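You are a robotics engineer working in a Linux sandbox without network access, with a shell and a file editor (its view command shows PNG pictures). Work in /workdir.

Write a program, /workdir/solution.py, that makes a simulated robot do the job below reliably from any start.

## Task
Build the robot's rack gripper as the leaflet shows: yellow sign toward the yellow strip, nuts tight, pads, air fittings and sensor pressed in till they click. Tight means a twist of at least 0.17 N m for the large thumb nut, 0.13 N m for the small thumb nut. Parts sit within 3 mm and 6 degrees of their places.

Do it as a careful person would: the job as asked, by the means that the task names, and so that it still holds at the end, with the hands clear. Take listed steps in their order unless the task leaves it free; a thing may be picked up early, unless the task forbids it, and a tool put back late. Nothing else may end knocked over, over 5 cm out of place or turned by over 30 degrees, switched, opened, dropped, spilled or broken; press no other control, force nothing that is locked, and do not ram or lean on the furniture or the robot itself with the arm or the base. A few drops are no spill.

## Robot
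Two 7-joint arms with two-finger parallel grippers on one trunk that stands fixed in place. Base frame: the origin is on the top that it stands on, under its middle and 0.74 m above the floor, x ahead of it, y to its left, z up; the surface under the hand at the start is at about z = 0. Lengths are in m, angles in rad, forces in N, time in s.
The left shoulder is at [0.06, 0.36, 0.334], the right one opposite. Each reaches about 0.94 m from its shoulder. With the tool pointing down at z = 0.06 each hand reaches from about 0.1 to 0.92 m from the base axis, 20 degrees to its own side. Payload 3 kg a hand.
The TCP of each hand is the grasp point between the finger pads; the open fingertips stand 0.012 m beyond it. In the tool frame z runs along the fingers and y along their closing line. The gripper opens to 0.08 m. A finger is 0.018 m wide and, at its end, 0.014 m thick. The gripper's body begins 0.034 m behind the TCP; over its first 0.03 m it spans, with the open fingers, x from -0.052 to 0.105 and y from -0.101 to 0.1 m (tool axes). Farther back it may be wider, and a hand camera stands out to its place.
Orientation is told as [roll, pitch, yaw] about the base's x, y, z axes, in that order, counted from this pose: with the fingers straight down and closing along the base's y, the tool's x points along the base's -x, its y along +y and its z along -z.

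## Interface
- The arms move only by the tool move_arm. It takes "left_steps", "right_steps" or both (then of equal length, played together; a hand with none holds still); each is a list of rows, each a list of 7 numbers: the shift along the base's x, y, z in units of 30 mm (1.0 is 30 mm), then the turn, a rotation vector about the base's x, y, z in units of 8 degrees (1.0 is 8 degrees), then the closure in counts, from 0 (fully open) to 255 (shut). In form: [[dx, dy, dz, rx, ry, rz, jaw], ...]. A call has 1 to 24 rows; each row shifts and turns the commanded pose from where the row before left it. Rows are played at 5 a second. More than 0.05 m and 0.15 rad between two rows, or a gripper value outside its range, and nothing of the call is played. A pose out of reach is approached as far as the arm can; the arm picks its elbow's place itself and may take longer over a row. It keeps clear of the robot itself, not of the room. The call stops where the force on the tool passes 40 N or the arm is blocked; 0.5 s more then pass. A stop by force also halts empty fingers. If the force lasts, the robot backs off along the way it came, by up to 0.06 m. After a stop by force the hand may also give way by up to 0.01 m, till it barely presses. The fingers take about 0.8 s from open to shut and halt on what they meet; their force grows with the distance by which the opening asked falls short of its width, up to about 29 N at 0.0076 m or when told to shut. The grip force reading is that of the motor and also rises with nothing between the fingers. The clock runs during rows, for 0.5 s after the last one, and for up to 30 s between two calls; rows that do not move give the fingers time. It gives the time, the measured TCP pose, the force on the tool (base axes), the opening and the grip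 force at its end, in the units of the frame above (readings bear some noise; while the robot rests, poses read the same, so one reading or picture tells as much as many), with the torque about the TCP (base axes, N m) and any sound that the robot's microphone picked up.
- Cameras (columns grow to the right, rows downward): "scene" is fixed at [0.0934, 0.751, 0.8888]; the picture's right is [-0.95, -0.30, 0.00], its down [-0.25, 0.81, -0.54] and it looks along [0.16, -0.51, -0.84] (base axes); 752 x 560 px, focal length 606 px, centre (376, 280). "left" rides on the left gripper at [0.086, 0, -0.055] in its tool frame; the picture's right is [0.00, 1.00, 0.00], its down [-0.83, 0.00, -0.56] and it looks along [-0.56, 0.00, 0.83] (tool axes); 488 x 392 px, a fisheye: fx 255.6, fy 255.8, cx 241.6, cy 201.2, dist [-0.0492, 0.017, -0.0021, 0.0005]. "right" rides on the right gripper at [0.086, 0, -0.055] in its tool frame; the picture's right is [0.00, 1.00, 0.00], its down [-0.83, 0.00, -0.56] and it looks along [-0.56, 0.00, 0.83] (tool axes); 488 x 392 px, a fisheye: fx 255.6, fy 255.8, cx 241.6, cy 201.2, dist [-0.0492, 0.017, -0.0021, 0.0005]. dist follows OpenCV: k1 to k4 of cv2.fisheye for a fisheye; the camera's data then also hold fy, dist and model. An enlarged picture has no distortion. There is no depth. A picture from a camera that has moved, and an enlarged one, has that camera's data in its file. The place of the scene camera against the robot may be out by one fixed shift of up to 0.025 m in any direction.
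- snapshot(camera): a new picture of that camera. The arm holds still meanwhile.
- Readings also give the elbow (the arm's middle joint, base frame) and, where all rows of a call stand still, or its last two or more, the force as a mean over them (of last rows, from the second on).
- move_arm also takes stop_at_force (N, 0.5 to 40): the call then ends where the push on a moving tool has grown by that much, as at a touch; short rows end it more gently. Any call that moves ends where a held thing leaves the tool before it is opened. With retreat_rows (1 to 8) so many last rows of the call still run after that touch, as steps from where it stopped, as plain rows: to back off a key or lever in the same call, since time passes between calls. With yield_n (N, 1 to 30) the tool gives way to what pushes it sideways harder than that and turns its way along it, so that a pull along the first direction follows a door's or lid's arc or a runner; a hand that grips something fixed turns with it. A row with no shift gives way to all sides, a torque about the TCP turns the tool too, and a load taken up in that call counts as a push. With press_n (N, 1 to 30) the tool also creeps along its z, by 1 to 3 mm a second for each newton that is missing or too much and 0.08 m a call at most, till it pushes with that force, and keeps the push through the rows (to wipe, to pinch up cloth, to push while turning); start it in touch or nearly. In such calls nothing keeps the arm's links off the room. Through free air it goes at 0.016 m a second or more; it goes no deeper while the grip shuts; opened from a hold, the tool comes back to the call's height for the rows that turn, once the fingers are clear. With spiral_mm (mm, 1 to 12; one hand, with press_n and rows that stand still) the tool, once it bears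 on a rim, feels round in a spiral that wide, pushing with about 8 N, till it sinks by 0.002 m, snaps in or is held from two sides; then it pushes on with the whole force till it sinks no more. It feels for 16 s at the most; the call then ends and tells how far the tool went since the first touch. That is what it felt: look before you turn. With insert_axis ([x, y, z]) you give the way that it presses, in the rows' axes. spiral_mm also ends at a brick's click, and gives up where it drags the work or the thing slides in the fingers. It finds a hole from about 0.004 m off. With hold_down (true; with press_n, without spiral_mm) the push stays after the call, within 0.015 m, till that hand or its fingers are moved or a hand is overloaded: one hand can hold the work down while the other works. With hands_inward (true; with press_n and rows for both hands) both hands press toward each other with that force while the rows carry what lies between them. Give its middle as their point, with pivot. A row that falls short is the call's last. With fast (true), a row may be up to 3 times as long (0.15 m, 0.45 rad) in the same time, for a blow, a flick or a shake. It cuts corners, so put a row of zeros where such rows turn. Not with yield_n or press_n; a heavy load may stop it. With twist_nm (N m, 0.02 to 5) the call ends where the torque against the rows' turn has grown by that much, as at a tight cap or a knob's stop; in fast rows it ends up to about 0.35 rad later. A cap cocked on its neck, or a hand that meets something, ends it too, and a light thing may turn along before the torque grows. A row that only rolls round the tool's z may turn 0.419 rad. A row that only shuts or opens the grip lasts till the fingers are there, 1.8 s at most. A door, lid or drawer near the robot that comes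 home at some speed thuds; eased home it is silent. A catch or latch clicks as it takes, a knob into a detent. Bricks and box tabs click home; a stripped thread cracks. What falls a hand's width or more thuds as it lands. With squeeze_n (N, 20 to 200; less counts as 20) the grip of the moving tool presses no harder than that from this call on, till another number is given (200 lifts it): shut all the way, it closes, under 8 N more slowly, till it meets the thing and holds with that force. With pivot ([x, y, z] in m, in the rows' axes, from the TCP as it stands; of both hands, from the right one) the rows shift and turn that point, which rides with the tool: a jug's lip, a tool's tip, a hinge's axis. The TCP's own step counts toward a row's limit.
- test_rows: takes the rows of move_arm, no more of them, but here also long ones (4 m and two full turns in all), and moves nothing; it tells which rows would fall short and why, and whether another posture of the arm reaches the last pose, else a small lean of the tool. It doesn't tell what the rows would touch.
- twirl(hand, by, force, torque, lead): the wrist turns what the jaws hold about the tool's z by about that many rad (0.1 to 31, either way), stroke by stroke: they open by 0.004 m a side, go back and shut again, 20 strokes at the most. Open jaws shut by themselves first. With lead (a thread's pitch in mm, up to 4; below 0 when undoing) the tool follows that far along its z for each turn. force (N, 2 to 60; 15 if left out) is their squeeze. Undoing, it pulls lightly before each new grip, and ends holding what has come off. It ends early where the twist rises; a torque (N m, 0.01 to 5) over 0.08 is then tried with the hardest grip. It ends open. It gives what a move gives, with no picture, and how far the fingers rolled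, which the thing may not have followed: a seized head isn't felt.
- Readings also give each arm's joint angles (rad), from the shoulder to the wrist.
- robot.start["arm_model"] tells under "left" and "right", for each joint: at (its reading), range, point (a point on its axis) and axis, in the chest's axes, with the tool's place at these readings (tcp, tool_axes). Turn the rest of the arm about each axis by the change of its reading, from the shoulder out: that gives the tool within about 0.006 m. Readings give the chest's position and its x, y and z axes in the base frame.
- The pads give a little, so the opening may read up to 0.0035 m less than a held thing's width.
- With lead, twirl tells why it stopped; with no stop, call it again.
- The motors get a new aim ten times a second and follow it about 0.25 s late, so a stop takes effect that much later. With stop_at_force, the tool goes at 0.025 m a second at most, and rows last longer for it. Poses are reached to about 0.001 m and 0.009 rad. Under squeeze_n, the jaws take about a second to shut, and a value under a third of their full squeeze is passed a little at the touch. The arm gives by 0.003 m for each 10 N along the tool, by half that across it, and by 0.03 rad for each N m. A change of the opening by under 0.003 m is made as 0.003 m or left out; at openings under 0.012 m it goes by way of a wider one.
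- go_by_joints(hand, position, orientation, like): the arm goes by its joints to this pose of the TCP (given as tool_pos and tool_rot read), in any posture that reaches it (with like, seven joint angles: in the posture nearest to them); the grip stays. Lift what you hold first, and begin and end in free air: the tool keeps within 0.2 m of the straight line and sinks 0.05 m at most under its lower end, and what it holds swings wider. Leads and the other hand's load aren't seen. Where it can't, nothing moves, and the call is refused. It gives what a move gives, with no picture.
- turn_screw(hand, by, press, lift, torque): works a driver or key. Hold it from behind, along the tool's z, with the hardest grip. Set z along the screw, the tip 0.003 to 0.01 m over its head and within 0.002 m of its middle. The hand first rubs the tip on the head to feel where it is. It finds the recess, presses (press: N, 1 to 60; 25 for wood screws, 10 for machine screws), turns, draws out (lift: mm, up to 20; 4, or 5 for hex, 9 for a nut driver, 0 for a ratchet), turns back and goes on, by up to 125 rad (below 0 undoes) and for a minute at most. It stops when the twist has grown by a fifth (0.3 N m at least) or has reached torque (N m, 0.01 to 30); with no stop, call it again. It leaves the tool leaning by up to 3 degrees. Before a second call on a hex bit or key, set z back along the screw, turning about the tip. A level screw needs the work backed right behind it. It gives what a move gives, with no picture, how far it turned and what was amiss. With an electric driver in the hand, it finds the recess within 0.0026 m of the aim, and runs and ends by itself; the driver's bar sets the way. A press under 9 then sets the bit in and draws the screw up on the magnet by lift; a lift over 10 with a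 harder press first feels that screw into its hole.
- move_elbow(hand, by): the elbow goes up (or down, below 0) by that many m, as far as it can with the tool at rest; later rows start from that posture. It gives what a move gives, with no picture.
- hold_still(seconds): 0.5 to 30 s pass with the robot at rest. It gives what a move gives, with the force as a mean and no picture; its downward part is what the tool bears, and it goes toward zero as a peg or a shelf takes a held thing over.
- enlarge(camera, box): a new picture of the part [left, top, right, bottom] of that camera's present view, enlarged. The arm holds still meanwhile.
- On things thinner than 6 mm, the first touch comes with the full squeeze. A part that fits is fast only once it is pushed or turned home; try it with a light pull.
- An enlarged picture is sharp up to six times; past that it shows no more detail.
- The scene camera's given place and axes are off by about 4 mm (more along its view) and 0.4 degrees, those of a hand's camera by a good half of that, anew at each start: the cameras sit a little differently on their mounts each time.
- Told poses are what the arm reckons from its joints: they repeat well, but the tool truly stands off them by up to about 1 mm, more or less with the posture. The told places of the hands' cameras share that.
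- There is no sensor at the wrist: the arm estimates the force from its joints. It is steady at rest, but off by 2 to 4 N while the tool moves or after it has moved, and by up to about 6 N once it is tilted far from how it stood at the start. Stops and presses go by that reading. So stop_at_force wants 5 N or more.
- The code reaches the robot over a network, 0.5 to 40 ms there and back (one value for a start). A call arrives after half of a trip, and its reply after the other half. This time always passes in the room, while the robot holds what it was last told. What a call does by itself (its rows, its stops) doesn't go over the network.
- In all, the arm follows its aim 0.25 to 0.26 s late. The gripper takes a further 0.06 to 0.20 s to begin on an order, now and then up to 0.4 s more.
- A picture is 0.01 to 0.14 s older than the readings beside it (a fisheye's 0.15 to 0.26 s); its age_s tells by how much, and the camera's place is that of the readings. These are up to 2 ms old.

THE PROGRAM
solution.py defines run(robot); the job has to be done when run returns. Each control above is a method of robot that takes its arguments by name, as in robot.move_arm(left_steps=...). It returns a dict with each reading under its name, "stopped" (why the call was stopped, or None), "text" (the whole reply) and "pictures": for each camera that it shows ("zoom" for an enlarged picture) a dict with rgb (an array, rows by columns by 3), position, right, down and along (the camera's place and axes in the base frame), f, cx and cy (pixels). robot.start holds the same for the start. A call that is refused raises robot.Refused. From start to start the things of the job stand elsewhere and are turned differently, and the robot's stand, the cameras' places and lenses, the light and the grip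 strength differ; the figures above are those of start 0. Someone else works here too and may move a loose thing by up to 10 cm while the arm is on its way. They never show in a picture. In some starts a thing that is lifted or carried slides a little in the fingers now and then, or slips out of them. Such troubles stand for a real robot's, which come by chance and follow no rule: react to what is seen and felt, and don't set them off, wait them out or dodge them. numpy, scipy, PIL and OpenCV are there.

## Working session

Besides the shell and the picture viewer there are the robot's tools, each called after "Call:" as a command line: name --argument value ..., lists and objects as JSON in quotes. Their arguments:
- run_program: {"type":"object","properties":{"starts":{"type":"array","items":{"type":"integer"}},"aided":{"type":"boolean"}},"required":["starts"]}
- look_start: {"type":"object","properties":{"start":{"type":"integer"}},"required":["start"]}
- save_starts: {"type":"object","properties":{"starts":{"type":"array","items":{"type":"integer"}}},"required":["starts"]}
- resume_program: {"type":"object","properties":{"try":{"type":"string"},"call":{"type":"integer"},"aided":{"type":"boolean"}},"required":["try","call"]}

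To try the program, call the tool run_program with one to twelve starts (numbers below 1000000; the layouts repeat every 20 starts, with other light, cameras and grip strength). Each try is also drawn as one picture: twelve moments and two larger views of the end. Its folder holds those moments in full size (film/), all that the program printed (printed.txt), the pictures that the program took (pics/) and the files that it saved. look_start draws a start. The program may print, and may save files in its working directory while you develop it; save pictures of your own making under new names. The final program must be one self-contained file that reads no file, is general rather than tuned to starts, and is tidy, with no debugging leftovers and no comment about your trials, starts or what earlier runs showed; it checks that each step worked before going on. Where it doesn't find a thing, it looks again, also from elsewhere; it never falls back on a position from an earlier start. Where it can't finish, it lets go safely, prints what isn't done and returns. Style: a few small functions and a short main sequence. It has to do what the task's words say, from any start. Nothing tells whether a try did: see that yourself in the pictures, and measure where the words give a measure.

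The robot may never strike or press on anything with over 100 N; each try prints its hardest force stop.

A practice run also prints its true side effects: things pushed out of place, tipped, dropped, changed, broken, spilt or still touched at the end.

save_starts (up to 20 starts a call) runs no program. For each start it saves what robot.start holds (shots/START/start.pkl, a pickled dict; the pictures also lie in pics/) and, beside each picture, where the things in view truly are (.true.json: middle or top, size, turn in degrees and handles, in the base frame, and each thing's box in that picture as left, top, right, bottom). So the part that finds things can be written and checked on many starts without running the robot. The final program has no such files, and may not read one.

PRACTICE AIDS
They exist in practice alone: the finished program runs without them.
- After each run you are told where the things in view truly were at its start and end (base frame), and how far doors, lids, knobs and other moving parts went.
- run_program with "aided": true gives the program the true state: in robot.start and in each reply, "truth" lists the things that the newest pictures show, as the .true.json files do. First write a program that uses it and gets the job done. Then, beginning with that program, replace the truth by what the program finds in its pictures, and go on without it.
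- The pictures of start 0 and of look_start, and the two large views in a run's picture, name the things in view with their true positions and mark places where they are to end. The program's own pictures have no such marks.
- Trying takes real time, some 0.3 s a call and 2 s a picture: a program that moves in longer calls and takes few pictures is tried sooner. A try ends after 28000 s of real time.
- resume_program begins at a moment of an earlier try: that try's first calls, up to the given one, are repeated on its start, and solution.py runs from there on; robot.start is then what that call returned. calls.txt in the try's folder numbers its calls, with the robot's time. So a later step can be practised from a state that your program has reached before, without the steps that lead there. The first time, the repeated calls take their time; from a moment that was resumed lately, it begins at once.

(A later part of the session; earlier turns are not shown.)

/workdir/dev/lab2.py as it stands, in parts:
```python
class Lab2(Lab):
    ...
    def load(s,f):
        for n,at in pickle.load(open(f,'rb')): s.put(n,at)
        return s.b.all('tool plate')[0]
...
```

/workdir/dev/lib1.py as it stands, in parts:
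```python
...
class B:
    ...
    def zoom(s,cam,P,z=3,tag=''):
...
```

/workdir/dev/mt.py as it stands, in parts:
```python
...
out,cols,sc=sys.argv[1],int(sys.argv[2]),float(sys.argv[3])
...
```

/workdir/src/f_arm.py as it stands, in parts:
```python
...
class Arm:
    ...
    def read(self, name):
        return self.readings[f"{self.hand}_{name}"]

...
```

```bash
cd /workdir; cat src/g_room.py src/h_bench.py src/j_plan.py
```

```text
# ---------------------------------------------------------------- room to move

CORNER, CELLS = np.array([-0.1, -0.9]), np.array([1000, 1800])


def shell(xs, ys, zs, spacing):
    """Points all over the faces of a box."""
    limits = np.array([xs, ys, zs], float)
    points = grid(*[np.linspace(low, high, int(np.ceil((high - low) / spacing)) + 1) for low, high in limits])
    return points[(points[:, :, None] == limits).any((1, 2))] * MM


JAW_POINTS = np.concatenate([shell((-9, 9), (0, 14.5), (-5, 12), 2.5), shell((-11, 11), (8, 21), (-14, -5), 3),
                             shell((-11, 11), (11, 27), (-34, -14), 3.5)])
HAND_POINTS = np.concatenate(
    [shell((-21, 21), (-104, 104), (-75, -34), 7), shell((-32, 32), (-104, 104), (-150, -75), 14),
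     shell((-53, -28), (-17, 17), (-81, -44), 6), shell((70, 93), (-17, 17), (-90, -48), 7),
     shell((93, 107), (-17, 17), (-80, -54), 7), shell((20, 75), (-17, 17), (-100, -65), 10),
     lathe([(55, z) for z in range(-150, -300, -15)], sides=20) * MM])


def jaw_points(gap):
    points = JAW_POINTS + Y * gap / 2
    return np.concatenate([points, points * (1, -1, 1)])


@lru_cache(maxsize=400)
def stamps(shape, at):
    """The height of each solid of a shape, as patches of the millimetre grid."""
    at, patches = np.frombuffer(at).reshape(4, 4), []
    for corners, planes in zip(shape.solids, shape.planes):
        cells = (carry(at, corners)[:, :2] - CORNER) / MM
        low, high = np.clip([np.floor(cells.min(0)), np.ceil(cells.max(0)) + 1], 0, CELLS).astype(int)
        points = grid(*map(np.arange, low, high)) * MM + CORNER
        top, bottom = np.full(len(points), np.inf), np.full(len(points), -np.inf)
        for normal, offset in zip(planes[:, :3] @ at[:3, :3].T, planes[:, 3]):
            level = (normal @ at[:3, 3] - offset - points @ normal[:2]) / (normal[2] if abs(normal[2]) > 1e-6 else 1e-6)
            top, bottom = (top, np.maximum(bottom, level)) if normal[2] < -1e-6 else (np.minimum(top, level), bottom)
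        patches.append((tuple(map(slice, low, high)), np.where(top > bottom, top, 0).reshape(high - low)))
    return patches


class Relief:
    """How high some things stand on the table. From a pose that is clear of it, the way straight up is clear too."""

    def __init__(self, things):
        self.widened = {0: np.zeros(CELLS, np.float32)}
        for thing in things:
            for window, heights in stamps(thing.shape, thing.at.tobytes()):
                self.widened[0][window] = np.maximum(self.widened[0][window], heights)

    def height(self, points, margin=0):
        """The greatest height within margin (mm) of each point."""
        if margin not in self.widened:
            form = cv2.MORPH_ELLIPSE if 1 < margin < 7 else cv2.MORPH_RECT
            self.widened[margin] = cv2.dilate(self.widened[0], cv2.getStructuringElement(form, (2 * margin + 1,) * 2))
        cells = np.clip(((points[..., :2] - CORNER) / MM + 0.5).astype(int), 0, CELLS - 1)
        return self.widened[margin][cells[..., 0], cells[..., 1]]

    def room(self, points, margin=0):
        return (points[..., 2] - self.height(points, margin)).min(-1)

    def admits(self, tool, gap, margin=1):
        return (self.room(carry(tool, jaw_points(gap)), margin) > 0.6 * MM
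                and self.room(carry(tool, HAND_POINTS), margin + 3) > (1 + margin) * MM)


# ---------------------------------------------------------------- both arms among the things

FRAME_POSTS = [Thing(Kind("robot", Shape([("white", lathe([(radius, 0), (radius, 420)], at))], spacing=10)), np.eye(4))
               for radius, at in ((38, (0, 0)), (80, (60, 360)), (80, (60, -360)))]


class Bench:
    def __init__(self, robot):
        readings = dict(robot.start)
        self.arms = [Arm(robot, hand, readings) for hand in HANDS]
        self.things, self.busy, self.reliefs = [], None, {}

    def all(self, name):
        return [thing for thing in self.things if thing.kind.name == name]

    def relief(self, *without):
        things = [thing for thing in self.things + FRAME_POSTS if thing not in (*without, *(arm.held for arm in self.arms))]
        key = b"".join(thing.at.tobytes() for thing in things)
        self.reliefs[key] = self.reliefs.pop(key, None) or Relief(things)
        self.reliefs = dict(list(self.reliefs.items())[-4:])
        return self.reliefs[key]

    def park(self, arm):
        self.travel(arm, pose((0.25, 0.68 * arm.side, 0.42), lean(45 * DEG * arm.side)), 0.3)

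    def use(self, arm):
        """Takes the other arm out of this one's way."""
        other = self.arms[arm is self.arms[0]]
        if self.busy is not arm:
            self.park(other)
        self.busy = arm

    def is_clear(self, arm, path):
        """Whether the hand and its load keep off everything on the way, the straight ways up and down aside."""
        path = [at for leg in zip([arm.tool] + path, path) if norm((leg[1] - leg[0])[:2]).max() > 1e-6
                for at in [leg[0]] + between(*leg, 12 * MM)]
        return not path or self.relief().room(carry(np.array(path), arm.outline()), 7).min() > 7 * MM

    def route(self, arm, goal, lowest, then):
        for other_way in (False, True):
            paths = (arm.arc(goal, height, other_way) for height in np.arange(lowest, 0.45, 0.02))
            path = next((path for path in paths if self.is_clear(arm, path)), None)
            if path and arm.can_follow([*path, *then]):
                return path
        return None

    def travel(self, arm, goal, lowest=0.0, then=()):
        """Goes to a pose in free air, as low as is safe, in a posture that also reaches the poses that are to follow."""
        path = self.route(arm, goal, lowest, then)
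        if path is None:
            arm.unwind()
            path = self.route(arm, goal, lowest, then)
        if path is None:
            arm.reaches(goal)
            raise Trouble(f"the {arm.hand} arm finds no way to its goal")
        if arm.move(*path)["stopped"]:
            raise Trouble(f"the {arm.hand} arm was stopped on its way: {arm.readings['stopped']}")

    def outlooks(self, arm, point, distance, count):
        """Tool poses for one view of a point from above and for some slanting views from all round it."""
        def usable(poses):
            return [at for at in poses if arm.strain(at) < 0.9 and self.relief().room(carry(at, arm.outline()), 7) > 15 * MM]

        yaws = heading(point - arm.kinematics.shoulder) - arm.side * 45 * DEG + np.arange(-160, 161, 20) * DEG
        above = sorted(usable(aimed(point, yaw, CAMERA_SLANT, distance) for yaw in yaws), key=arm.strain)
        ring = [at for yaw in yaws for at in usable(aimed(point, yaw, tilt, distance) for tilt in (0, 0.2))[:1]]
        shares = (np.arange(count) + 0.4) / (count - 0.2)
        return above[:1] + [ring[index] for index in np.unique((shares * len(ring)).astype(int)) if ring]

    def handiest_arm(self, point):
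        return min(self.arms, key=lambda arm: abs(norm((point - arm.kinematics.shoulder)[:2]) - 0.46) - 0.1 * (arm is self.busy))

    def look_round(self, arm, point, span, distance, count):
        self.use(arm)
        views = []
        for at in self.outlooks(arm, point, distance, count):
            path = self.route(arm, at, 0, ())
            if path and not arm.move(*path)["stopped"]:
                views.append(arm.picture(point, span))
        return views


# ---------------------------------------------------------------- choosing a grip

HAND_CORNERS = HAND_POINTS[ConvexHull(HAND_POINTS).vertices][::2]
Move = namedtuple("Move", "cost thing arm grip width opening goal")


def tilt_of(tools):
    return np.arccos(np.clip(-tools[..., 2, 2], -1, 1))


def roughly_clear(relief, tools, widths):
    tips = grid((-9 * MM, 9 * MM), SIDES, [12 * MM]) * (1 + Y * (np.reshape(widths, (-1, 1, 1)) / 2 + 8 * MM - 1))
    return (relief.room(carry(tools, tips), 1) > 0.6 * MM) & (relief.room(carry(tools, HAND_CORNERS), 4) > 2 * MM)


@lru_cache(maxsize=None)
def fouls(kind, index):
    """Whether a grip touches its part with more than the pads."""
    grip, width = kind.grips[0][index], kind.grips[1][index]
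    for points, gap in ((jaw_points(width + 1.6 * MM), 0), (HAND_POINTS, 3 * MM)):
        points = carry(grip, points)
        points = points[norm(points - kind.shape.middle) < kind.shape.radius + gap]
        if len(points) and kind.shape.distance(points).min() < gap:
            return True
    return False


def tightness(relief, tool, width):
    """What it costs to have the open hand at a pose (inf: no room), and how far it may be open there."""
    for cost, spare, margin in ((0, 16, 4), (0.2, 10, 4), (0.5, 10, 1), (0.7, 16, 1), (1.0, 6, 1)):
        opening = max(width + spare * MM, 13 * MM)
        if relief.admits(tool, opening, margin):
            return cost, opening
    return np.inf, None


def candidates(bench, thing, stances, steepest):
    """Grips that may do, the most promising first: the cost so far, the grip's number and its goals."""
    grips, widths, flaws = thing.kind.grips
    picks = thing.at @ grips
    usable = np.nonzero((tilt_of(picks) < 62 * DEG) & (abs(picks[:, 2, 1]) < 0.6))[0]
    usable = usable[roughly_clear(bench.relief(), picks[usable], widths[usable] + 2 * MM)]
    costs = flaws[usable] + tilt_of(picks[usable]) ** 2 + 3 * abs(picks[usable, 2, 1])
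    found = []
    for extra, goals in stances:
        places = goals[0] @ grips[usable]
        fine = (tilt_of(places) < steepest) & (abs(places[:, 2, 1]) < 0.2)
        fine[fine] = carry(places[fine], HAND_CORNERS)[..., 2].min(-1) > 2 * MM
        found += [(cost, index, goals) for cost, index in zip((costs + extra + tilt_of(places) ** 2)[fine], usable[fine])]
    return sorted(found, key=lambda option: option[0])


def plan_move(bench, thing, stances, steepest=62 * DEG, wanted=lambda move: True):
    """The easiest way to take a thing to a goal, or None. stances: a cost and goals that differ by yaw and shift only."""
    here, rest, best = bench.relief(), bench.relief(thing), []
    for cost, index, goals in candidates(bench, thing, stances, steepest)[:6000]:
        limit = best[3].cost if len(best) > 3 else np.inf
        if cost > limit:
            break
        grip, width = thing.kind.grips[0][index], thing.kind.grips[1][index]
        pick, places = thing.at @ grip, goals @ grip
        arms = [(arm.strain(pick) + 0.3 * (arm is not bench.busy), arm) for arm in bench.arms]
        if cost + min(strain for strain, _ in arms) >= limit or not rest.admits(pick, width):
            continue
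        cramp, opening = tightness(here, pick, width)
        if cost + cramp >= limit or fouls(thing.kind, index):
            continue
        ways = [(cost + cramp + strain + arm.strain(places[number]), arm, number)
                for number in np.nonzero(roughly_clear(rest, places, width))[0]
                for strain, arm in arms if cost + cramp + strain < limit]
        moves = [Move(total + tightness(rest, places[number], width)[0], thing, arm, grip, width, opening, goals[number])
                 for total, arm, number in sorted(ways, key=lambda way: way[0])[:12] if total < limit]
        best = sorted(best + [move for move in moves if move.cost < limit], key=lambda move: move.cost)[:12]
    return next((move for move in best if wanted(move)), None)
```

```bash
cd /workdir; cat dev/y1.py dev/trace.py dev/fake.py dev/build.sh dev/load.py dev/mt.py; ls runs | tail -20; cat shots/0/pics/000_scene.true.json 2>/dev/null | head -c 1500; ls shots/0 shots/0/pics
```

```text
import json
def run(robot):
    b=Bench(robot); L,R=b.arms; log=[]; truth={}
    def note(ts):
        for t in ts:
            if not any(o['name']==t['name'] and norm(np.array(o['centre'])-t['centre'])<0.004 for o in truth.values()): truth[len(truth)]=t
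    note(robot.start['truth'])
    orig=Arm.picture
    def picture(self,point,span):
        v=orig(self,point,span); log.append(dict(tag=tag,hand=self.hand,gap=self.gap,point=list(map(float,point)),span=span)); note(self.readings['truth']); return v
    Arm.picture=picture
    T=lambda n:[t for t in truth.values() if t['name']==n]
    for a in b.arms: a.move(shifted(a.tool,Z*0.05))
    tag='tile'
    for a,y in ((R,-0.25),(R,0.1),(L,0.45)):
        b.use(a); b.travel(a,aimed(np.array([0.40,y,0]),0,CAMERA_SLANT,0.42),0.33); a.picture(np.array([0.32,y,0]),0.48)
        if y==0.1:
            b.travel(a,aimed(np.array([0.52,y,0]),0,0.2,0.52),0.33); a.picture(np.array([0.52,y,0]),0.8)
    t=T('gripper leaflet')[0]; b.things.append(Thing(KINDS['gripper leaflet'],flat(*t['centre'][:2],0,t['yaw']*DEG)))
    t=T('tool plate')[0]; plate=flat(*t['centre'][:2],0,t['yaw']*DEG)@flat(0,0.003); b.things.append(Thing(KINDS['tool plate'],plate))
    try:
        for a in (L,R):
            tag='cal'; a.calibrate(b.look_round(a,carry(plate,PLATE.middle),0.25,0.25,3),plate)
            if a is L:
                for n in ('adapter plate','gripper body'):
                    tag=n; b.look_round(L,np.array(T(n)[0]['centre']),0.2,0.25,2)
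        pts=np.array([t['centre'] for t in truth.values() if max(t.get('size',[1]))<0.06]); k=0
        while len(pts):
            p=pts[np.argmin(pts[:,1])]; near=norm((pts-p)[:,:2])<0.085
            c=(pts[near].min(0)+pts[near].max(0))/2; c[2]=0.015; pts=pts[norm((pts-c)[:,:2])>0.046] if (norm((p-c)[:2])<=0.046) else pts[~near]
            tag=f'spot{k}'; k+=1; b.look_round(b.handiest_arm(c),c,0.15,0.23,2)
    except Trouble as e: print('TROUBLE',e)
    json.dump(dict(log=log,truth=list(truth.values())),open('log.json','w'),default=lambda o:o.tolist())
    print(len(log),'pictures',b.arms[0].readings['time_s'])

import sys, pickle, json
np.set_printoptions(precision=1, suppress=True, linewidth=220)
TRACE = open("trace.txt", "w", buffering=1)
def tr(*a): print(*a, file=TRACE)
def fmt(T):
    y, t = yaw_and_tilt(T); return f"{T[:3,3]*1000} y{y/DEG:.0f} t{(t[:2]/DEG).round().astype(int)}"
def show(at): return f"{at[:3,3]*1000} rpy {Rotation.from_matrix(at[:3,:3]).as_euler('xyz',degrees=True)}"
def _stack():
    f, names = sys._getframe(2), []
    while f and f.f_code.co_name != "run":
        if f.f_code.co_name not in ("play", "call", "<genexpr>", "<listcomp>", "<lambda>", "_call", "_test"): names.append(f.f_code.co_name)
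        f = f.f_back
    return ">".join(names[:4][::-1])
NCALL = [0]
def _wrap():
    call = Arm.call
    def _call(self, control, **kw):
        NCALL[0] += 1
        try: r = call(self, control, **kw)
        except Trouble as e: tr(NCALL[0], _stack(), control, "REFUSED", e, kw); raise
        opt = {k: v for k, v in kw.items() if not k.endswith("_steps") and k not in ("hand", "camera", "box")}
        n = len(kw.get(self.hand + "_steps", []))
        extra = [l for l in r["text"].split("\n") if not l.startswith(("left_", "right_", "time_s", "chest", "left joints", "right joints", "stops so", "truth", "stopped"))]
        if control == "test_rows":
            if "every row is" not in r["text"]: tr(NCALL[0], _stack(), "TEST", n, r["text"][:230].replace("\n", " "))
            return r
        if control == "enlarge": tr(NCALL[0], _stack(), "PIC"); return r
        tr(NCALL[0], f"{r['time_s']:.0f}s", _stack(), self.hand[0], n or control, opt or "", fmt(self.tool), "F", np.array(self.read("force")), "Tz", self.read("wrist_torque")[2],
           f"gap {self.gap*1000:.1f}", "q", self.joints if "travel" in _stack() else "", ("STOP " + r["stopped"][:110]) if r["stopped"] else "", " ".join(extra)[:200])
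        return r
    Arm.call = _call
_wrap()
exec(open('/workdir/dev/load.py').read())
class Fake:
    class Refused(Exception): pass
    def __init__(s,n): s.start=pickle.load(open(f'/workdir/shots/{n%20}/start.pkl','rb'))
def truths(n):
    T=[]
    for f in glob.glob(f'/workdir/shots/{n}/pics/*.true.json'):
        for t in json.load(open(f))['things']:
            if not any(o['name']==t['name'] and norm(np.array(o['centre'])-t['centre'])<0.004 for o in T): T.append(t)
    return T
def fmt(T):
    y, t = yaw_and_tilt(T); return f"{(T[:3,3]*1000).round()} y{y/DEG:.0f} t{(t[:2]/DEG).round().astype(int)}"
#!/bin/sh
# build.sh [extra files...] : src/*.py (or $SRC) + extras -> solution.py
cd /workdir
cat ${SRC:-src/*.py} "$@" > solution.py && python3 -m py_compile solution.py && wc -l solution.py
import glob,pickle,json,sys
exec(''.join(open(f).read() for f in sorted(glob.glob('/workdir/src/*.py'))))
np.set_printoptions(precision=2,suppress=True,linewidth=170)
import sys,cv2,numpy as np
# mt.py out cols scale files...
out,cols,sc=sys.argv[1],int(sys.argv[2]),float(sys.argv[3])
ims=[cv2.imread(f) for f in sys.argv[4:]]
ims=[cv2.resize(i,None,fx=sc,fy=sc,interpolation=cv2.INTER_AREA if sc<1 else cv2.INTER_CUBIC) for i in ims]
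h=max(i.shape[0] for i in ims); w=max(i.shape[1] for i in ims)
rows=(len(ims)+cols-1)//cols
M=np.zeros((h*rows,w*cols,3),np.uint8)
for k,i in enumerate(ims):
    M[k//cols*h:k//cols*h+i.shape[0],k%cols*w:k%cols*w+i.shape[1]]=i
    cv2.putText(M,sys.argv[4+k].split('/')[-1][:-4],(k%cols*w+3,k//cols*h+14),0,0.45,(255,0,255),1)
cv2.imwrite(out,M)
014_start2
014_start3
014_start8
016_start10
017_start10
018_start0
018_start1
019_start10
020_start100
020_start101
020_start102
020_start103
020_start104
020_start105
020_start106
020_start107
020_start108
020_start109
020_start111
020_start112
{"time_s": 0.0, "things": [{"name": "tool plate", "centre": [0.38, 0.195, 0.026], "size": [0.176, 0.182, 0.051], "yaw": -83.0, "tilt": 0, "foot_top_z": [0.0, 0.051], "box": [257, 200, 379, 295]}, {"name": "adapter plate", "centre": [0.4, 0.431, 0.022], "size": [0.146, 0.05, 0.008], "yaw": -107.0, "tilt": 0, "foot_top_z": [0.018, 0.026], "box": [211, 310, 296, 398]}, {"name": "gripper body", "centre": [0.299, 0.533, 0.041], "size": [0.14, 0.1, 0.059], "yaw": -117.0, "tilt": 0, "foot_top_z": [0.011, 0.07], "box": [245, 392, 335, 478]}, {"name": "gripper finger", "centre": [0.386, 0.027, 0.035], "size": [0.02, 0.046, 0.047], "yaw": 116.0, "tilt": 0, "foot_top_z": [0.011, 0.058], "box": [334, 153, 360, 180]}, {"name": "gripper finger", "centre": [0.406, -0.03, 0.035], "size": [0.02, 0.046, 0.047], "yaw": -159.0, "tilt": 0, "foot_top_z": [0.011, 0.058], "box": [340, 126, 352, 161]}, {"name": "large thumb nut", "centre": [0.223, -0.042, 0.009], "size": [0.024, 0.024, 0.018], "yaw": 169.0, "tilt": 0, "foot_top_z": [0.0, 0.018], "box": [432, 162, 445, 175]}, {"name": "small thumb nut", "centre": [0.29, -0.175, 0.008], "size": [0.019, 0.019, 0.016], "yaw": 178.0, "tilt": 0, "foot_top_z": [0.0, 0.016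], "box": [418, 111, 428, 122]}, {"name": "finger pad", "centre": [0.389, -0.106, 0.018], "size": [0.027, 0.013, 0.02], "yaw": -30.0, "tilt": 90, "foot_top_z": [0.011, 0.024], "box": [359, 118, 375, 134]}, {"name": "large thumb nut", "centre": [0.216, 0.004, 0.009], "size": [0.024, 0.024, 0shots/0:
pics
start.pkl

shots/0/pics:
000_left.json
000_left.png
000_left.true.json
000_right.json
000_right.png
000_right.true.json
000_scene.json
000_scene.png
000_scene.true.json
```

```bash
cd /workdir; cat dev/lab.py dev/lab2.py dev/x6.py; ls runs/020_start100/pics | head -100 | tr '\n' ' '
```

```text
import pickle
np.set_printoptions(precision=2,suppress=True,linewidth=170)
def show(at): return f"{at[:3,3]*1000} rpy {Rotation.from_matrix(at[:3,:3]).as_euler('xyz',degrees=True)}"
class Lab:
    def __init__(s,robot,corr=None):
        s.robot=robot; robot.start.setdefault('arm_model',ARM_MODEL); robot.start['pictures']={h:LENS for h in HANDS}
        s.readings=dict(robot.start); s.L,s.R=[Arm(robot,h,s.readings) for h in HANDS]; s.n=0; s.log=[]
        for a in (s.L,s.R):
            a.jaw=int(round(255*(1-min(a.gap/OPEN,1)))) if a.read('grip_force')<5 else 255
            if corr: a.mount=pose(np.array(corr[a.hand][:3])*MM,turn(np.array(corr[a.hand][3:])*DEG))@CAMERA
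    def truth(s,name): return [t for t in s.robot.start['truth'] if t['name']==name]
    def say(s,tag,a,r=None):
        r=r or s.readings
        extra=[l for l in r['text'].split('\n') if not l.startswith(('left_','right_','time_s','chest','left joints','right joints'))]
        print(f"[{tag}] t={s.readings['time_s']} {a.hand} {a.tool[:3,3]*1000} F={a.read('force')} T={a.read('wrist_torque')} gap={a.gap*1000:.1f} gf={a.read('grip_force')} stop={(r['stopped'] or '')[:70]}",[e for e in extra if not e.startswith(('stop'))])
    def go(s,a,G,high=0.22):
        A=a.tool
        path=[A,shifted(A,Z*max(0,high-A[2,3])),shifted(G,Z*max(0,high-G[2,3])),G] if high else [A,G]
        rows=a.rows([p for l in zip(path,path[1:]) for p in between(*l)])
        big=[]
        for p,q in zip(path,path[1:]): big.append([*map(float,(q-p)[:3,3]/.03),*map(float,turn_between(p,q)/(8*DEG)),a.jaw])
        t=s.robot.test_rows(**{a.hand+'_steps':big})['text']
        if 'every row' in t: r=a.play(rows)
        else:
            print('  (jump)',t[:150]); a.move(path[1]); s.jump(a,path[2] if high else G); r=a.move(G)
        if r['stopped']: s.say('go',a,r)
    def jump(s,a,G):
        K=a.kinematics; q=K.postures(G); u,e,w,T=K.skeleton(q)
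        i=np.argmax(np.minimum(K.slack(q),0.3)+e[:,2]-0.05*abs(q[:,2])-0.05*abs(q[:,4])); a.jump(G,q[i])
    def park(s,a): s.go(a,pose((0.25,0.68 if a is s.L else -0.68,0.40),lean(60*DEG if a is s.L else -60*DEG)),0.3)
    def viewpose(s,P,yaw,tilt,dist): R=lean(yaw*DEG,tilt*DEG); return pose(np.array(P)-R@(CAMERA[:3,3]+dist*CAMERA[:3,2]),R)
    def pic(s,a,P,span,items=()):
        v=a.picture(np.array(P),span); s.log.append((v.__dict__|dict(screens=[]),a.tool,a.gap)); return v
    def draw(s,v,items,tag=''):
        im=np.clip(v.image[:,:,::-1]*1.2,0,255).astype(np.uint8).copy()
        for shape,at in items:
            for p in v.project(visible_edges(shape,at,v)[0])[0]: cv2.circle(im,tuple(np.round(p*16).astype(int)),8,(255,0,255),-1,cv2.LINE_AA,4)
        cv2.imwrite(f'd{s.n:03d}_{tag}.png',im); s.n+=1
    def calibrate(s,a,plate,views):
        vs,ts=[],[]
        for yaw,tilt in views:
            s.go(a,s.viewpose(carry(plate,PLATE.middle),yaw,tilt,0.25),0); vs.append(s.pic(a,carry(plate,PLATE.middle),0.25)); ts.append(a.tool)
        plate=a.calibrate(vs,ts,plate); C=a.mount@inverse(CAMERA)
        print(a.hand,'C',(C[:3,3]*1000).tolist(),(Rotation.from_matrix(C[:3,:3]).as_rotvec()/DEG).tolist(),'plate',show(plate))
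        for v,t in zip(vs,ts):
            v.camera=t@C@inverse(t)@v.camera; print('   resid',show(inverse(plate)@fit(PLATE,plate,[v],1.5*MM)))
        return plate
    def locate(s,a,shape,at,views,span=0.08,doubt=None,tag='',reach=3*MM,dist=0.15):
        vs=[]
        for yaw,tilt in views:
            s.go(a,s.viewpose(carry(at,shape.middle),yaw,tilt,dist),0); vs.append(s.pic(a,carry(at,shape.middle),span))
        ats=at if isinstance(at,list) else [at]
        at=fit(shape,at,vs,reach,doubt)
        print(tag,'at',show(at),[np.round(edge_support(shape,at,v),3).tolist() for v in vs])
        for v in vs: s.draw(v,[(shape,at)],tag)
        return at
    def inhand(s,a,shape,rel,span=0.07,tag='held'):
        at=a.tool@rel; v=s.pic(a,carry(at,shape.middle),span); new=fit(shape,at,[v],2*MM,[1.0*MM]*3+[0.1]*3)
        print(tag,'moved in hand (tool axes)',a.tool[:3,:3].T@(carry(new,shape.middle)-carry(at,shape.middle))*1000,a.tool[:3,:3].T@turn_between(at,new)/DEG,np.round(edge_support(shape,new,v),3))
        s.draw(v,[(shape,new)],tag); return inverse(a.tool)@new
    def save(s): pickle.dump(s.log,open('log.pkl','wb'))

class Lab2(Lab):
    def __init__(s,robot,state=None,corr=None):
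        super().__init__(robot,corr); s.b=Bench(robot); 
        for a,o in zip(s.b.arms,(s.L,s.R)): a.jaw,a.mount=o.jaw,o.mount
        s.L,s.R=s.b.arms; s.readings=s.L.readings
    def up(s,n,x,y,z,yaw):
        k=KINDS[n]; t=Thing(k,flat(x*MM,y*MM,z*MM,yaw*DEG)); s.b.things.append(t); return t
    def put(s,n,at): t=Thing(KINDS[n],np.array(at)); s.b.things.append(t); return t
    def hover(s,a,tool,least=0.03): return shifted(tool,Z*max(least,0.010-s.b.relief().room(carry(tool,a.outline()),7)))
    def settle(s,a,G,point=(0,0,0),tol=0.3,tries=8):
        es=[]
        for _ in range(tries):
            e=(carry(a.tool,point)-carry(G,point))*1000; w=norm(turn_between(a.tool,G)); es.append(f'{e}/{w*1000:.0f}')
            if norm(e[:2])<tol and abs(e[2])<1 and w<0.012: break
            a.move(between(a.tool,G,1)[0] if len(es)==1 else pose((a.tool+0.6*(G-a.tool))[:3,3],turn(0.6*turn_between(a.tool,G))@a.tool[:3,:3]))
        print('   settle',' '.join(es))
    def pick(s,m,span=0.08,doubt=[1.5*MM]*3+[0.03]*3):
        a,t,b=m.arm,m.thing,s.b; b.use(a); a.grip(m.opening); G=t.at@m.grip
        f=lambda T:(np.round(yaw_and_tilt(T)[0]/DEG),np.round(yaw_and_tilt(T)[1]/DEG),T[:3,3]*1000)
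        print('PICK',t.kind.name,a.hand,round(m.cost,2),f(G),f(m.goal@m.grip))
        b.travel(a,s.hover(a,G),then=[G]); v=s.pic(a,t.middle,span); new=fit(t.shape,t.at,[v],3*MM,doubt)
        print('  refit',(carry(new,t.shape.middle)-t.middle)*1000,turn_between(t.at,new)/DEG,np.round(edge_support(t.shape,new,v),3)); t.at=new; s.draw(v,[(t.shape,new)],'pre')
        G=t.at@m.grip; a.move(shifted(G,Z*0.012)); r=a.move(G,stop_at_force=10); s.settle(a,G,tol=0.6); s.say('at',a,r)
        r=a.grip(0); s.say('grip',a,r); a.held=t; a.hold=inverse(a.tool)@t.at
        a.hold=shifted(a.hold,-Y*(a.hold@m.grip)[1,3]); 
        r=a.move(s.hover(a,a.tool,0.05),step=15*MM); s.say('lift',a,r)
        a.hold=s.inhand(a,t.shape,a.hold,span)
    def present(s,m,rise,span=0.09,base=None,off=(0,0,0)):
        a,t,b=m.arm,m.thing,s.b; G=m.goal@inverse(a.hold); G0=shifted(G,Z*rise)
        b.travel(a,s.hover(a,G0,0.005),then=[G]); a.move(shifted(G0,Z*0.003))
        a.hold=s.inhand(a,t.shape,a.hold,span); goal=m.goal
        if base is not None:
            v=s.pic(a,goal[:3,3],0.12); v.screens.append((t.shape,a.tool@a.hold,MM)); new=fit(base.shape,base.at,[v],2*MM,[MM,MM,0.3*MM,.001,.001,.004])
            goal=new@inverse(base.at)@goal; print('  target moved',(goal-m.goal)[:3,3]*1000); s.draw(v,[(base.shape,new)],'base')
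        if len(t.kind.twins)==ROUND:
            now=a.tool@a.hold; goal=pose(goal[:3,3],aligning(now[:3,2],goal[:3,2])@now[:3,:3])
        G=shifted(goal@inverse(a.hold),np.array(off)*MM); s.settle(a,shifted(G,Z*(rise+0.001)),a.hold[:3,3]); s.say('over',a); s.goal=goal
        return G
    def where(s,a,tag=''): print('   part vs goal',tag,(a.tool@a.hold-s.goal)[:3,3]*1000,turn_between(s.goal,a.tool@a.hold)/DEG)
    def release(s,m,at=None):
        a,t=m.arm,m.thing; r=a.grip(max(m.width+0.008,0.013)); s.say('open',a,r); t.at=m.goal if at is None else at; a.held=None
        a.move(s.hover(a,a.tool,0.04))
    def check(s,m,span=0.09):
        a,t=m.arm,m.thing; v=s.pic(a,t.middle,span); new=fit(t.shape,t.at,[v],3*MM,[.0005,.0005,.004,.05,.05,.05]); s.draw(v,[(t.shape,new)],'done')
        print('  ends',(new-t.at)[:3,3]*1000,turn_between(t.at,new)/DEG,np.round(edge_support(t.shape,new,v),3))
    def lying(s,a,n,c,z):
        k=KINDS[n]; c=np.array([*c,z])*MM; s.b.use(a); s.b.travel(a,s.viewpose(c,0,20,0.17),0.1); v=s.pic(a,c,0.08)
        cands=[pose(c,turn(Z*y*DEG)@turn(X*90*DEG))@pose(-k.shape.middle) for y in range(0,360,15)]
        cands=[fit(k.shape,at,[v],2*MM,[.002,.002,.0003,.01,.01,.2]) for at in cands]
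        at=max(cands,key=lambda at:edge_support(k.shape,at,v)[1]); s.draw(v,[(k.shape,at)],'lying'); print(n,repr(at.round(5).tolist())); return s.put(n,at)
    def dump(s,name='state.pkl'): pickle.dump([(t.kind.name,t.at) for t in s.b.things],open(name,'wb'))
    def load(s,f):
        for n,at in pickle.load(open(f,'rb')): s.put(n,at)
        return s.b.all('tool plate')[0]
    def start0(s):
        P=s.up('tool plate',383.2,194.8,-0.4,-83.4); s.up('finger parts board',352,-40,0,-90); s.up('gripper leaflet',643,116,0,-91); s.up('gripper body board',335,450,0,-107)
        s.up('adapter plate',400,431,18,-107); s.up('gripper body',299,533,11,-117); s.up('gripper finger',386,27,11,116); s.up('gripper finger',406,-30,11,-159)
        s.up('large thumb nut',223,-42,0,0); s.up('large thumb nut',216,4,0,0); s.up('small thumb nut',290,-175,0,0); s.up('small thumb nut',220,-176,0,0)
        s.put('rack sensor',P.at@flat(.046,-.047,.0253)); return P
CORR={'left':[0.669,0.442,2.080,-0.068,0.144,-0.077],'right':[0.095,0.355,-0.892,0.158,-0.112,0.019]}

def run(robot):
    b=Lab2(robot); L,R=b.L,b.R; P=b.start0(); A=b.b.all; b.b.things.pop(); b.up('rack sensor',444,-100,15,0)
    b.put('finger pad',[[-0.86278, 0.00336, 0.50558, 0.38419], [0.50558, 0.00284, 0.86277, -0.11448], [0.00146, 0.99999, -0.00415, 0.01731], [0.0, 0.0, 0.0, 1.0]])
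    b.put('finger pad',[[0.99971, 8e-05, -0.02419, 0.43517], [-0.02419, -9e-05, -0.99971, -0.13404], [-8e-05, 1.0, -9e-05, 0.0173], [0.0, 0.0, 0.0, 1.0]])
    b.put('red air fitting',[[-0.2026, -0.00266, -0.97926, 0.35083], [-0.97926, 0.00055, 0.2026, -0.11791], [-0.0, 1.0, -0.00272, 0.01782], [0.0, 0.0, 0.0, 1.0]])
    b.put('green air fitting',[[0.0597,0.49466,-0.86703,0.4367],[-0.0648,-0.86483,-0.49786,-0.21779],[-0.99611,0.08591,-0.01958,0.00678],[0,0,0,1]])
    b.b.use(L); P.at=b.calibrate(L,P.at,[(0,34),(40,0),(-45,0),(-120,10)]); R.strain=lambda *a,**k:np.inf
    b.b.things.remove(A('small thumb nut')[0])
    def lower(m,T):
        a=m.arm
        r=a.move(shifted(T,-Z*0.002),step=1.5*MM,stop_at_force=9); b.say('down',a,r); a.stay(2); b.where(a)
        if (a.tool-T)[2,3]>0.003:
            pass
            r=a.move(shifted(a.tool,Z*((T-a.tool)[2,3]-0.002)),step=1.5*MM,stop_at_force=9); b.say('down',a,r); b.where(a)
    def tr(a,name): return [(t['centre'],t['yaw']) for t in robot.snapshot(camera=a.hand)['truth'] if name in t['name'] and t['centre'][2]>0.025]
    def nut(name,goal,twins,rise,base,half,pitch,width):
        t=A(name)[0]; g=t.kind.grips; keep=(norm(g[0][:,:2,3])<1e-4)&(g[0][:,2,2]<-0.9999)&(abs(g[0][:,2,3]-t.shape.corners[:,2].max()-0.003)<0.0016)&(abs(g[0][:,1,0])<1e-3)
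        t.kind.grips=[c[keep] for c in g]; fouls.cache_clear(); print('grips',keep.sum())
        m=plan_move(b.b,t,[(0,goal@t.kind.twins[twins])],2*DEG); a=m.arm; b.pick(m)
        T=b.present(m,rise,base=base); b.where(a)
        r=a.move(shifted(T,Z*0.002),step=1.2*MM,stop_at_force=6); b.say('down',a,r); a.stay(2); b.where(a); print(tr(a,name))
        mid=pose(b.goal[:3,3]+Z*(a.tool[2,3]-b.goal[2,3]),lean(yaw_and_tilt(a.tool)[0]))
        at=lambda ang,dz=0:pose(mid[:3,3]-Z*dz,turn(Z*ang*DEG)@mid[:3,:3])
        spin=lambda ang,n:[[0,0,0,0,0,ang/n/8,a.jaw]]*n
        r=a.play(spin(-half,7),press_n=4,twist_nm=0.2); b.say('turn',a,r); total=half
        for k in range(40):
            z=pitch*MM*total/360
            a.jaw=int(255*(1-(width+.006)/.08)); rows=spin(0,2)+a.rows([at(0,z)]+between(at(0,z),at(half,z))[1::2]+[at(half,z)]); rows=spin(0,2)+a.rows(between(a.tool,at(half,z))); a.jaw=255; a.play(rows+spin(0,3)); F0=a.read('wrist_torque')[2]; y0=yaw_and_tilt(a.tool)[0]
            r=a.play(spin(-2*half,int(np.ceil(2*half/20))),twist_nm=0.3); done=wrap(y0-yaw_and_tilt(a.tool)[0])/DEG; total+=done
            b.say(f'stroke {k} {done:.0f} {total:.0f} T0={F0}',a,r)
            if k%6==5: print(tr(a,name))
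            if r['stopped']: break
        print(tr(a,name))
        for k in range(16):
            if k%8==0:
                a.grip(width+0.006); a.move(at(0,z),at(half,z)); a.grip(0); b.say('regrip',a); print(tr(a,name))
            r=a.play(spin(-3,1)+spin(0,1)); b.say(f'tighten {yaw_and_tilt(a.tool)[0]/DEG:.1f}',a,r)
            if 'heard' in r: break
        a.grip(width+0.006); a.move(at(0,z),at(half,z)); y0=yaw_and_tilt(a.tool)[0]
        r=a.call('twirl',hand=a.hand,by=0.6,force=30,torque=0.3,lead=pitch); b.say(f'twirl {wrap(y0-yaw_and_tilt(a.tool)[0])/DEG}',a,r); a.jaw=int(255*(1-a.gap/.08))
        print(tr(a,name),tr(a,'plate'),tr(a,'body'))
        b.release(m); b.check(m)
    for name,z,rise in (('adapter plate',.0243,.029),('gripper body',.0323,.021)):
        t=A(name)[0]; m=plan_move(b.b,t,[(0,P.at@flat(0,0,z)@t.kind.twins)],2*DEG); a=m.arm; b.pick(m,0.18,[2*MM,2*MM,MM,.003,.003,.03])
        lower(m,b.present(m,rise,0.18)); b.release(m); b.check(m,0.18)
    nut('large thumb nut',P.at@flat(.058,0,.0383),[0,12],0.015,None,75,1.0,0.0244)
    B=A('gripper body')[0]; t=A('gripper finger')[0]
    m=plan_move(b.b,t,[(0,B.at@flat(0,.035,.040)@t.kind.twins)]); b.pick(m); lower(m,b.present(m,0.021,base=B)); b.release(m); b.check(m)
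    nut('small thumb nut',B.at@flat(0,.020,.048),[6,18],0.013,B,38,0.8,0.0192)
    F=t; t=A('finger pad')[1]
    m=plan_move(b.b,t,[(0,F.at@flat(0,.020,.030)@t.kind.twins)]); a=m.arm; b.pick(m); T=b.present(m,0.019,base=F)
    r=a.move(shifted(T,-Z*0.003),step=1.2*MM,stop_at_force=7); b.say('down',a,r); a.stay(2); b.where(a)
    r=a.stay(3,press_n=28,spiral_mm=3,insert_axis=[0,0,-1]); b.say('spiral',a,r); b.where(a)
    b.release(m); b.check(m); print(tr(a,'pad'),tr(a,'finger'))
    b.dump(); b.save()
000_left.json 000_left.png 000_right.json 000_right.png 000_scene.json 000_scene.png 008_zoom.json 008_zoom.png 012_zoom.json 012_zoom.png 015_zoom.json 015_zoom.png 022_zoom.json 022_zoom.png 026_zoom.json 026_zoom.png 031_zoom.json 031_zoom.png 035_zoom.json 035_zoom.png 038_zoom.json 038_zoom.png 042_zoom.json 042_zoom.png 047_zoom.json 047_zoom.png 052_zoom.json 052_zoom.png 055_zoom.json 055_zoom.png 060_zoom.json 060_zoom.png 065_zoom.json 065_zoom.png 074_zoom.json 074_zoom.png 079_zoom.json 079_zoom.png 083_zoom.json 083_zoom.png 086_zoom.json 086_zoom.png 091_zoom.json 091_zoom.png 094_zoom.json 094_zoom.png 099_zoom.json 099_zoom.png 102_zoom.json 102_zoom.png 106_zoom.json 106_zoom.png 109_zoom.json 109_zoom.png 114_zoom.json 114_zoom.png 117_zoom.json 117_zoom.png 121_zoom.json 121_zoom.png 125_zoom.json 125_zoom.png 129_zoom.json 129_zoom.png 132_zoom.json 132_zoom.png 137_zoom.json 137_zoom.png 141_zoom.json 141_zoom.png 145_zoom.json 145_zoom.png 149_zoom.json 149_zoom.png 
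```

```bash
cd /workdir; f=""; for s in 100 102 103 105; do f="$f $(ls runs/020_start$s/pics/*zoom.png | head -4)"; done; python3 dev/mt.py pics/m.png 4 0.8 $f
```

```text
(no output)
```

View /workdir/pics/m.png

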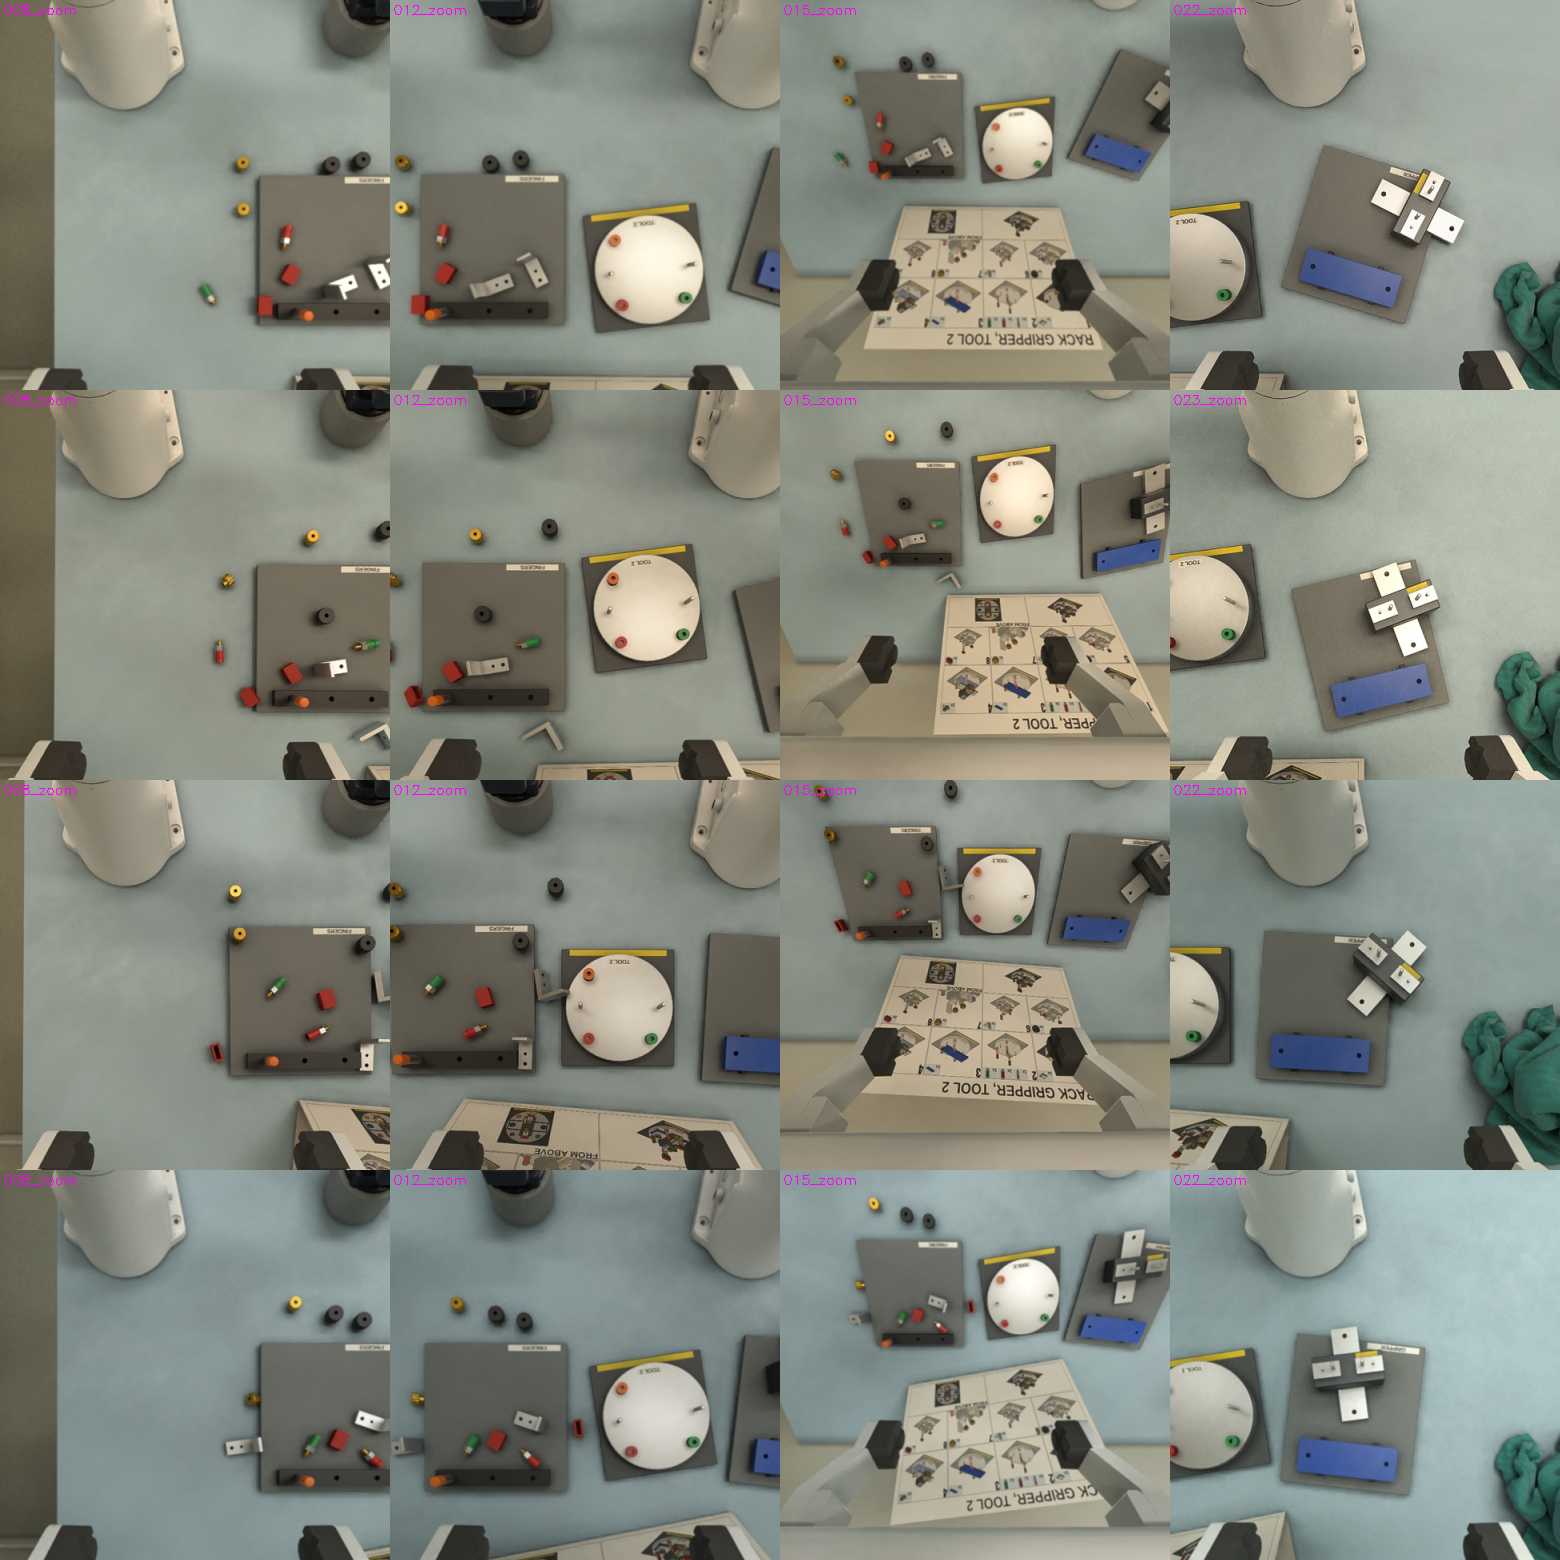

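```bash
cd /workdir; cat > dev/data.py <<'E'
exec(open('/workdir/dev/fake.py').read())
import os
RUNS={10:'019_start10',**{s%100:f'020_start{s}' for s in (*range(100,110),111,112)}}
for d in sorted(glob.glob('/workdir/runs/021_start*')): RUNS[int(d.split('start')[1])%20]=os.path.basename(d)
def dataset(n):
    d='/workdir/runs/'+RUNS[n]; J=json.load(open(d+'/log.json')); out=[]
    for l,f in zip(J['log'],sorted(glob.glob(d+'/pics/*zoom.png'))):
        p=json.load(open(f[:-4]+'.json')); p['rgb']=cv2.imread(f)[:,:,::-1].copy(); l=dict(l,pic=p,file=f); out.append(l)
    return out,J['truth']
E
python3 - <<'E'
exec(open('/workdir/dev/data.py').read())
L,T=dataset(2)
print([(l['tag'],l['hand'][0],os.path.basename(l['file'])[:3]) for l in L]); print({k:v for k,v in L[0]['pic'].items() if k!='rgb'})
fs=[l['file'] for l in L if l['tag'].startswith('spot')]
os.system('python3 dev/mt.py pics/m.png 6 0.6 '+' '.join(fs[:24]))
for t in T: print(t['name'],t['centre'],t.get('yaw'),t.get('tilt'))
E
```

```text
[('tile', 'r', '008'), ('tile', 'r', '012'), ('tile', 'r', '015'), ('tile', 'l', '023'), ('cal', 'l', '026'), ('cal', 'l', '031'), ('cal', 'l', '035'), ('cal', 'l', '038'), ('adapter plate', 'l', '042'), ('adapter plate', 'l', '046'), ('adapter plate', 'l', '051'), ('gripper body', 'l', '054'), ('gripper body', 'l', '059'), ('gripper body', 'l', '064'), ('cal', 'r', '073'), ('cal', 'r', '078'), ('cal', 'r', '082'), ('cal', 'r', '085'), ('spot0', 'r', '090'), ('spot0', 'r', '093'), ('spot0', 'r', '098'), ('spot1', 'r', '101'), ('spot2', 'r', '105'), ('spot2', 'r', '108'), ('spot2', 'r', '113'), ('spot3', 'l', '121'), ('spot3', 'l', '126'), ('spot3', 'l', '130'), ('spot4', 'l', '134'), ('spot4', 'l', '137'), ('spot4', 'l', '142'), ('spot5', 'l', '145'), ('spot5', 'l', '148'), ('spot5',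 'l', '153'), ('spot6', 'l', '157'), ('spot6', 'l', '161'), ('spot6', 'l', '166')]
{'position': [0.4001, -0.2503, 0.4194], 'right': [-0.0045, 1.0, -0.0042], 'down': [1.0, 0.0045, 0.0046], 'along': [0.0046, -0.0041, -1.0], 'f': 332.0, 'cx': 241.0, 'cy': 349.8, 'age_s': 0.226}
tool plate [0.307, 0.194, 0.026] -83.0 0
adapter plate [0.435, 0.474, 0.022] -77.0 0
gripper body [0.312, 0.503, 0.041] -159.0 0
gripper finger [0.397, -0.038, 0.035] -171.0 0
gripper finger [0.512, 0.036, 0.01] -148.0 90
large thumb nut [0.32, -0.051, 0.02] 167.0 0
small thumb nut [0.196, -0.066, 0.008] 66.0 0
finger pad [0.443, -0.16, 0.013] 33.0 111
large thumb nut [0.185, 0.047, 0.009] -75.0 0
small thumb nut [0.264, -0.196, 0.009] 43.0 90
finger pad [0.406, -0.098, 0.018] 32.0 90
green air fitting [0.363, 0.014, 0.018] -170.0 91
red air fitting [0.373, -0.206, 0.007] -89.0 92
rack sensor [0.444, -0.1, 0.043] -90.0 0
gripper leaflet [0.644, 0.239, 0.133] -89.0 0
finger parts board [0.352, -0.04, 0.012] -90.0 0
gripper body board [0.367, 0.457, 0.009] -77.0 0
teal scrub top [0.484, 0.779, 0.041] None None
```

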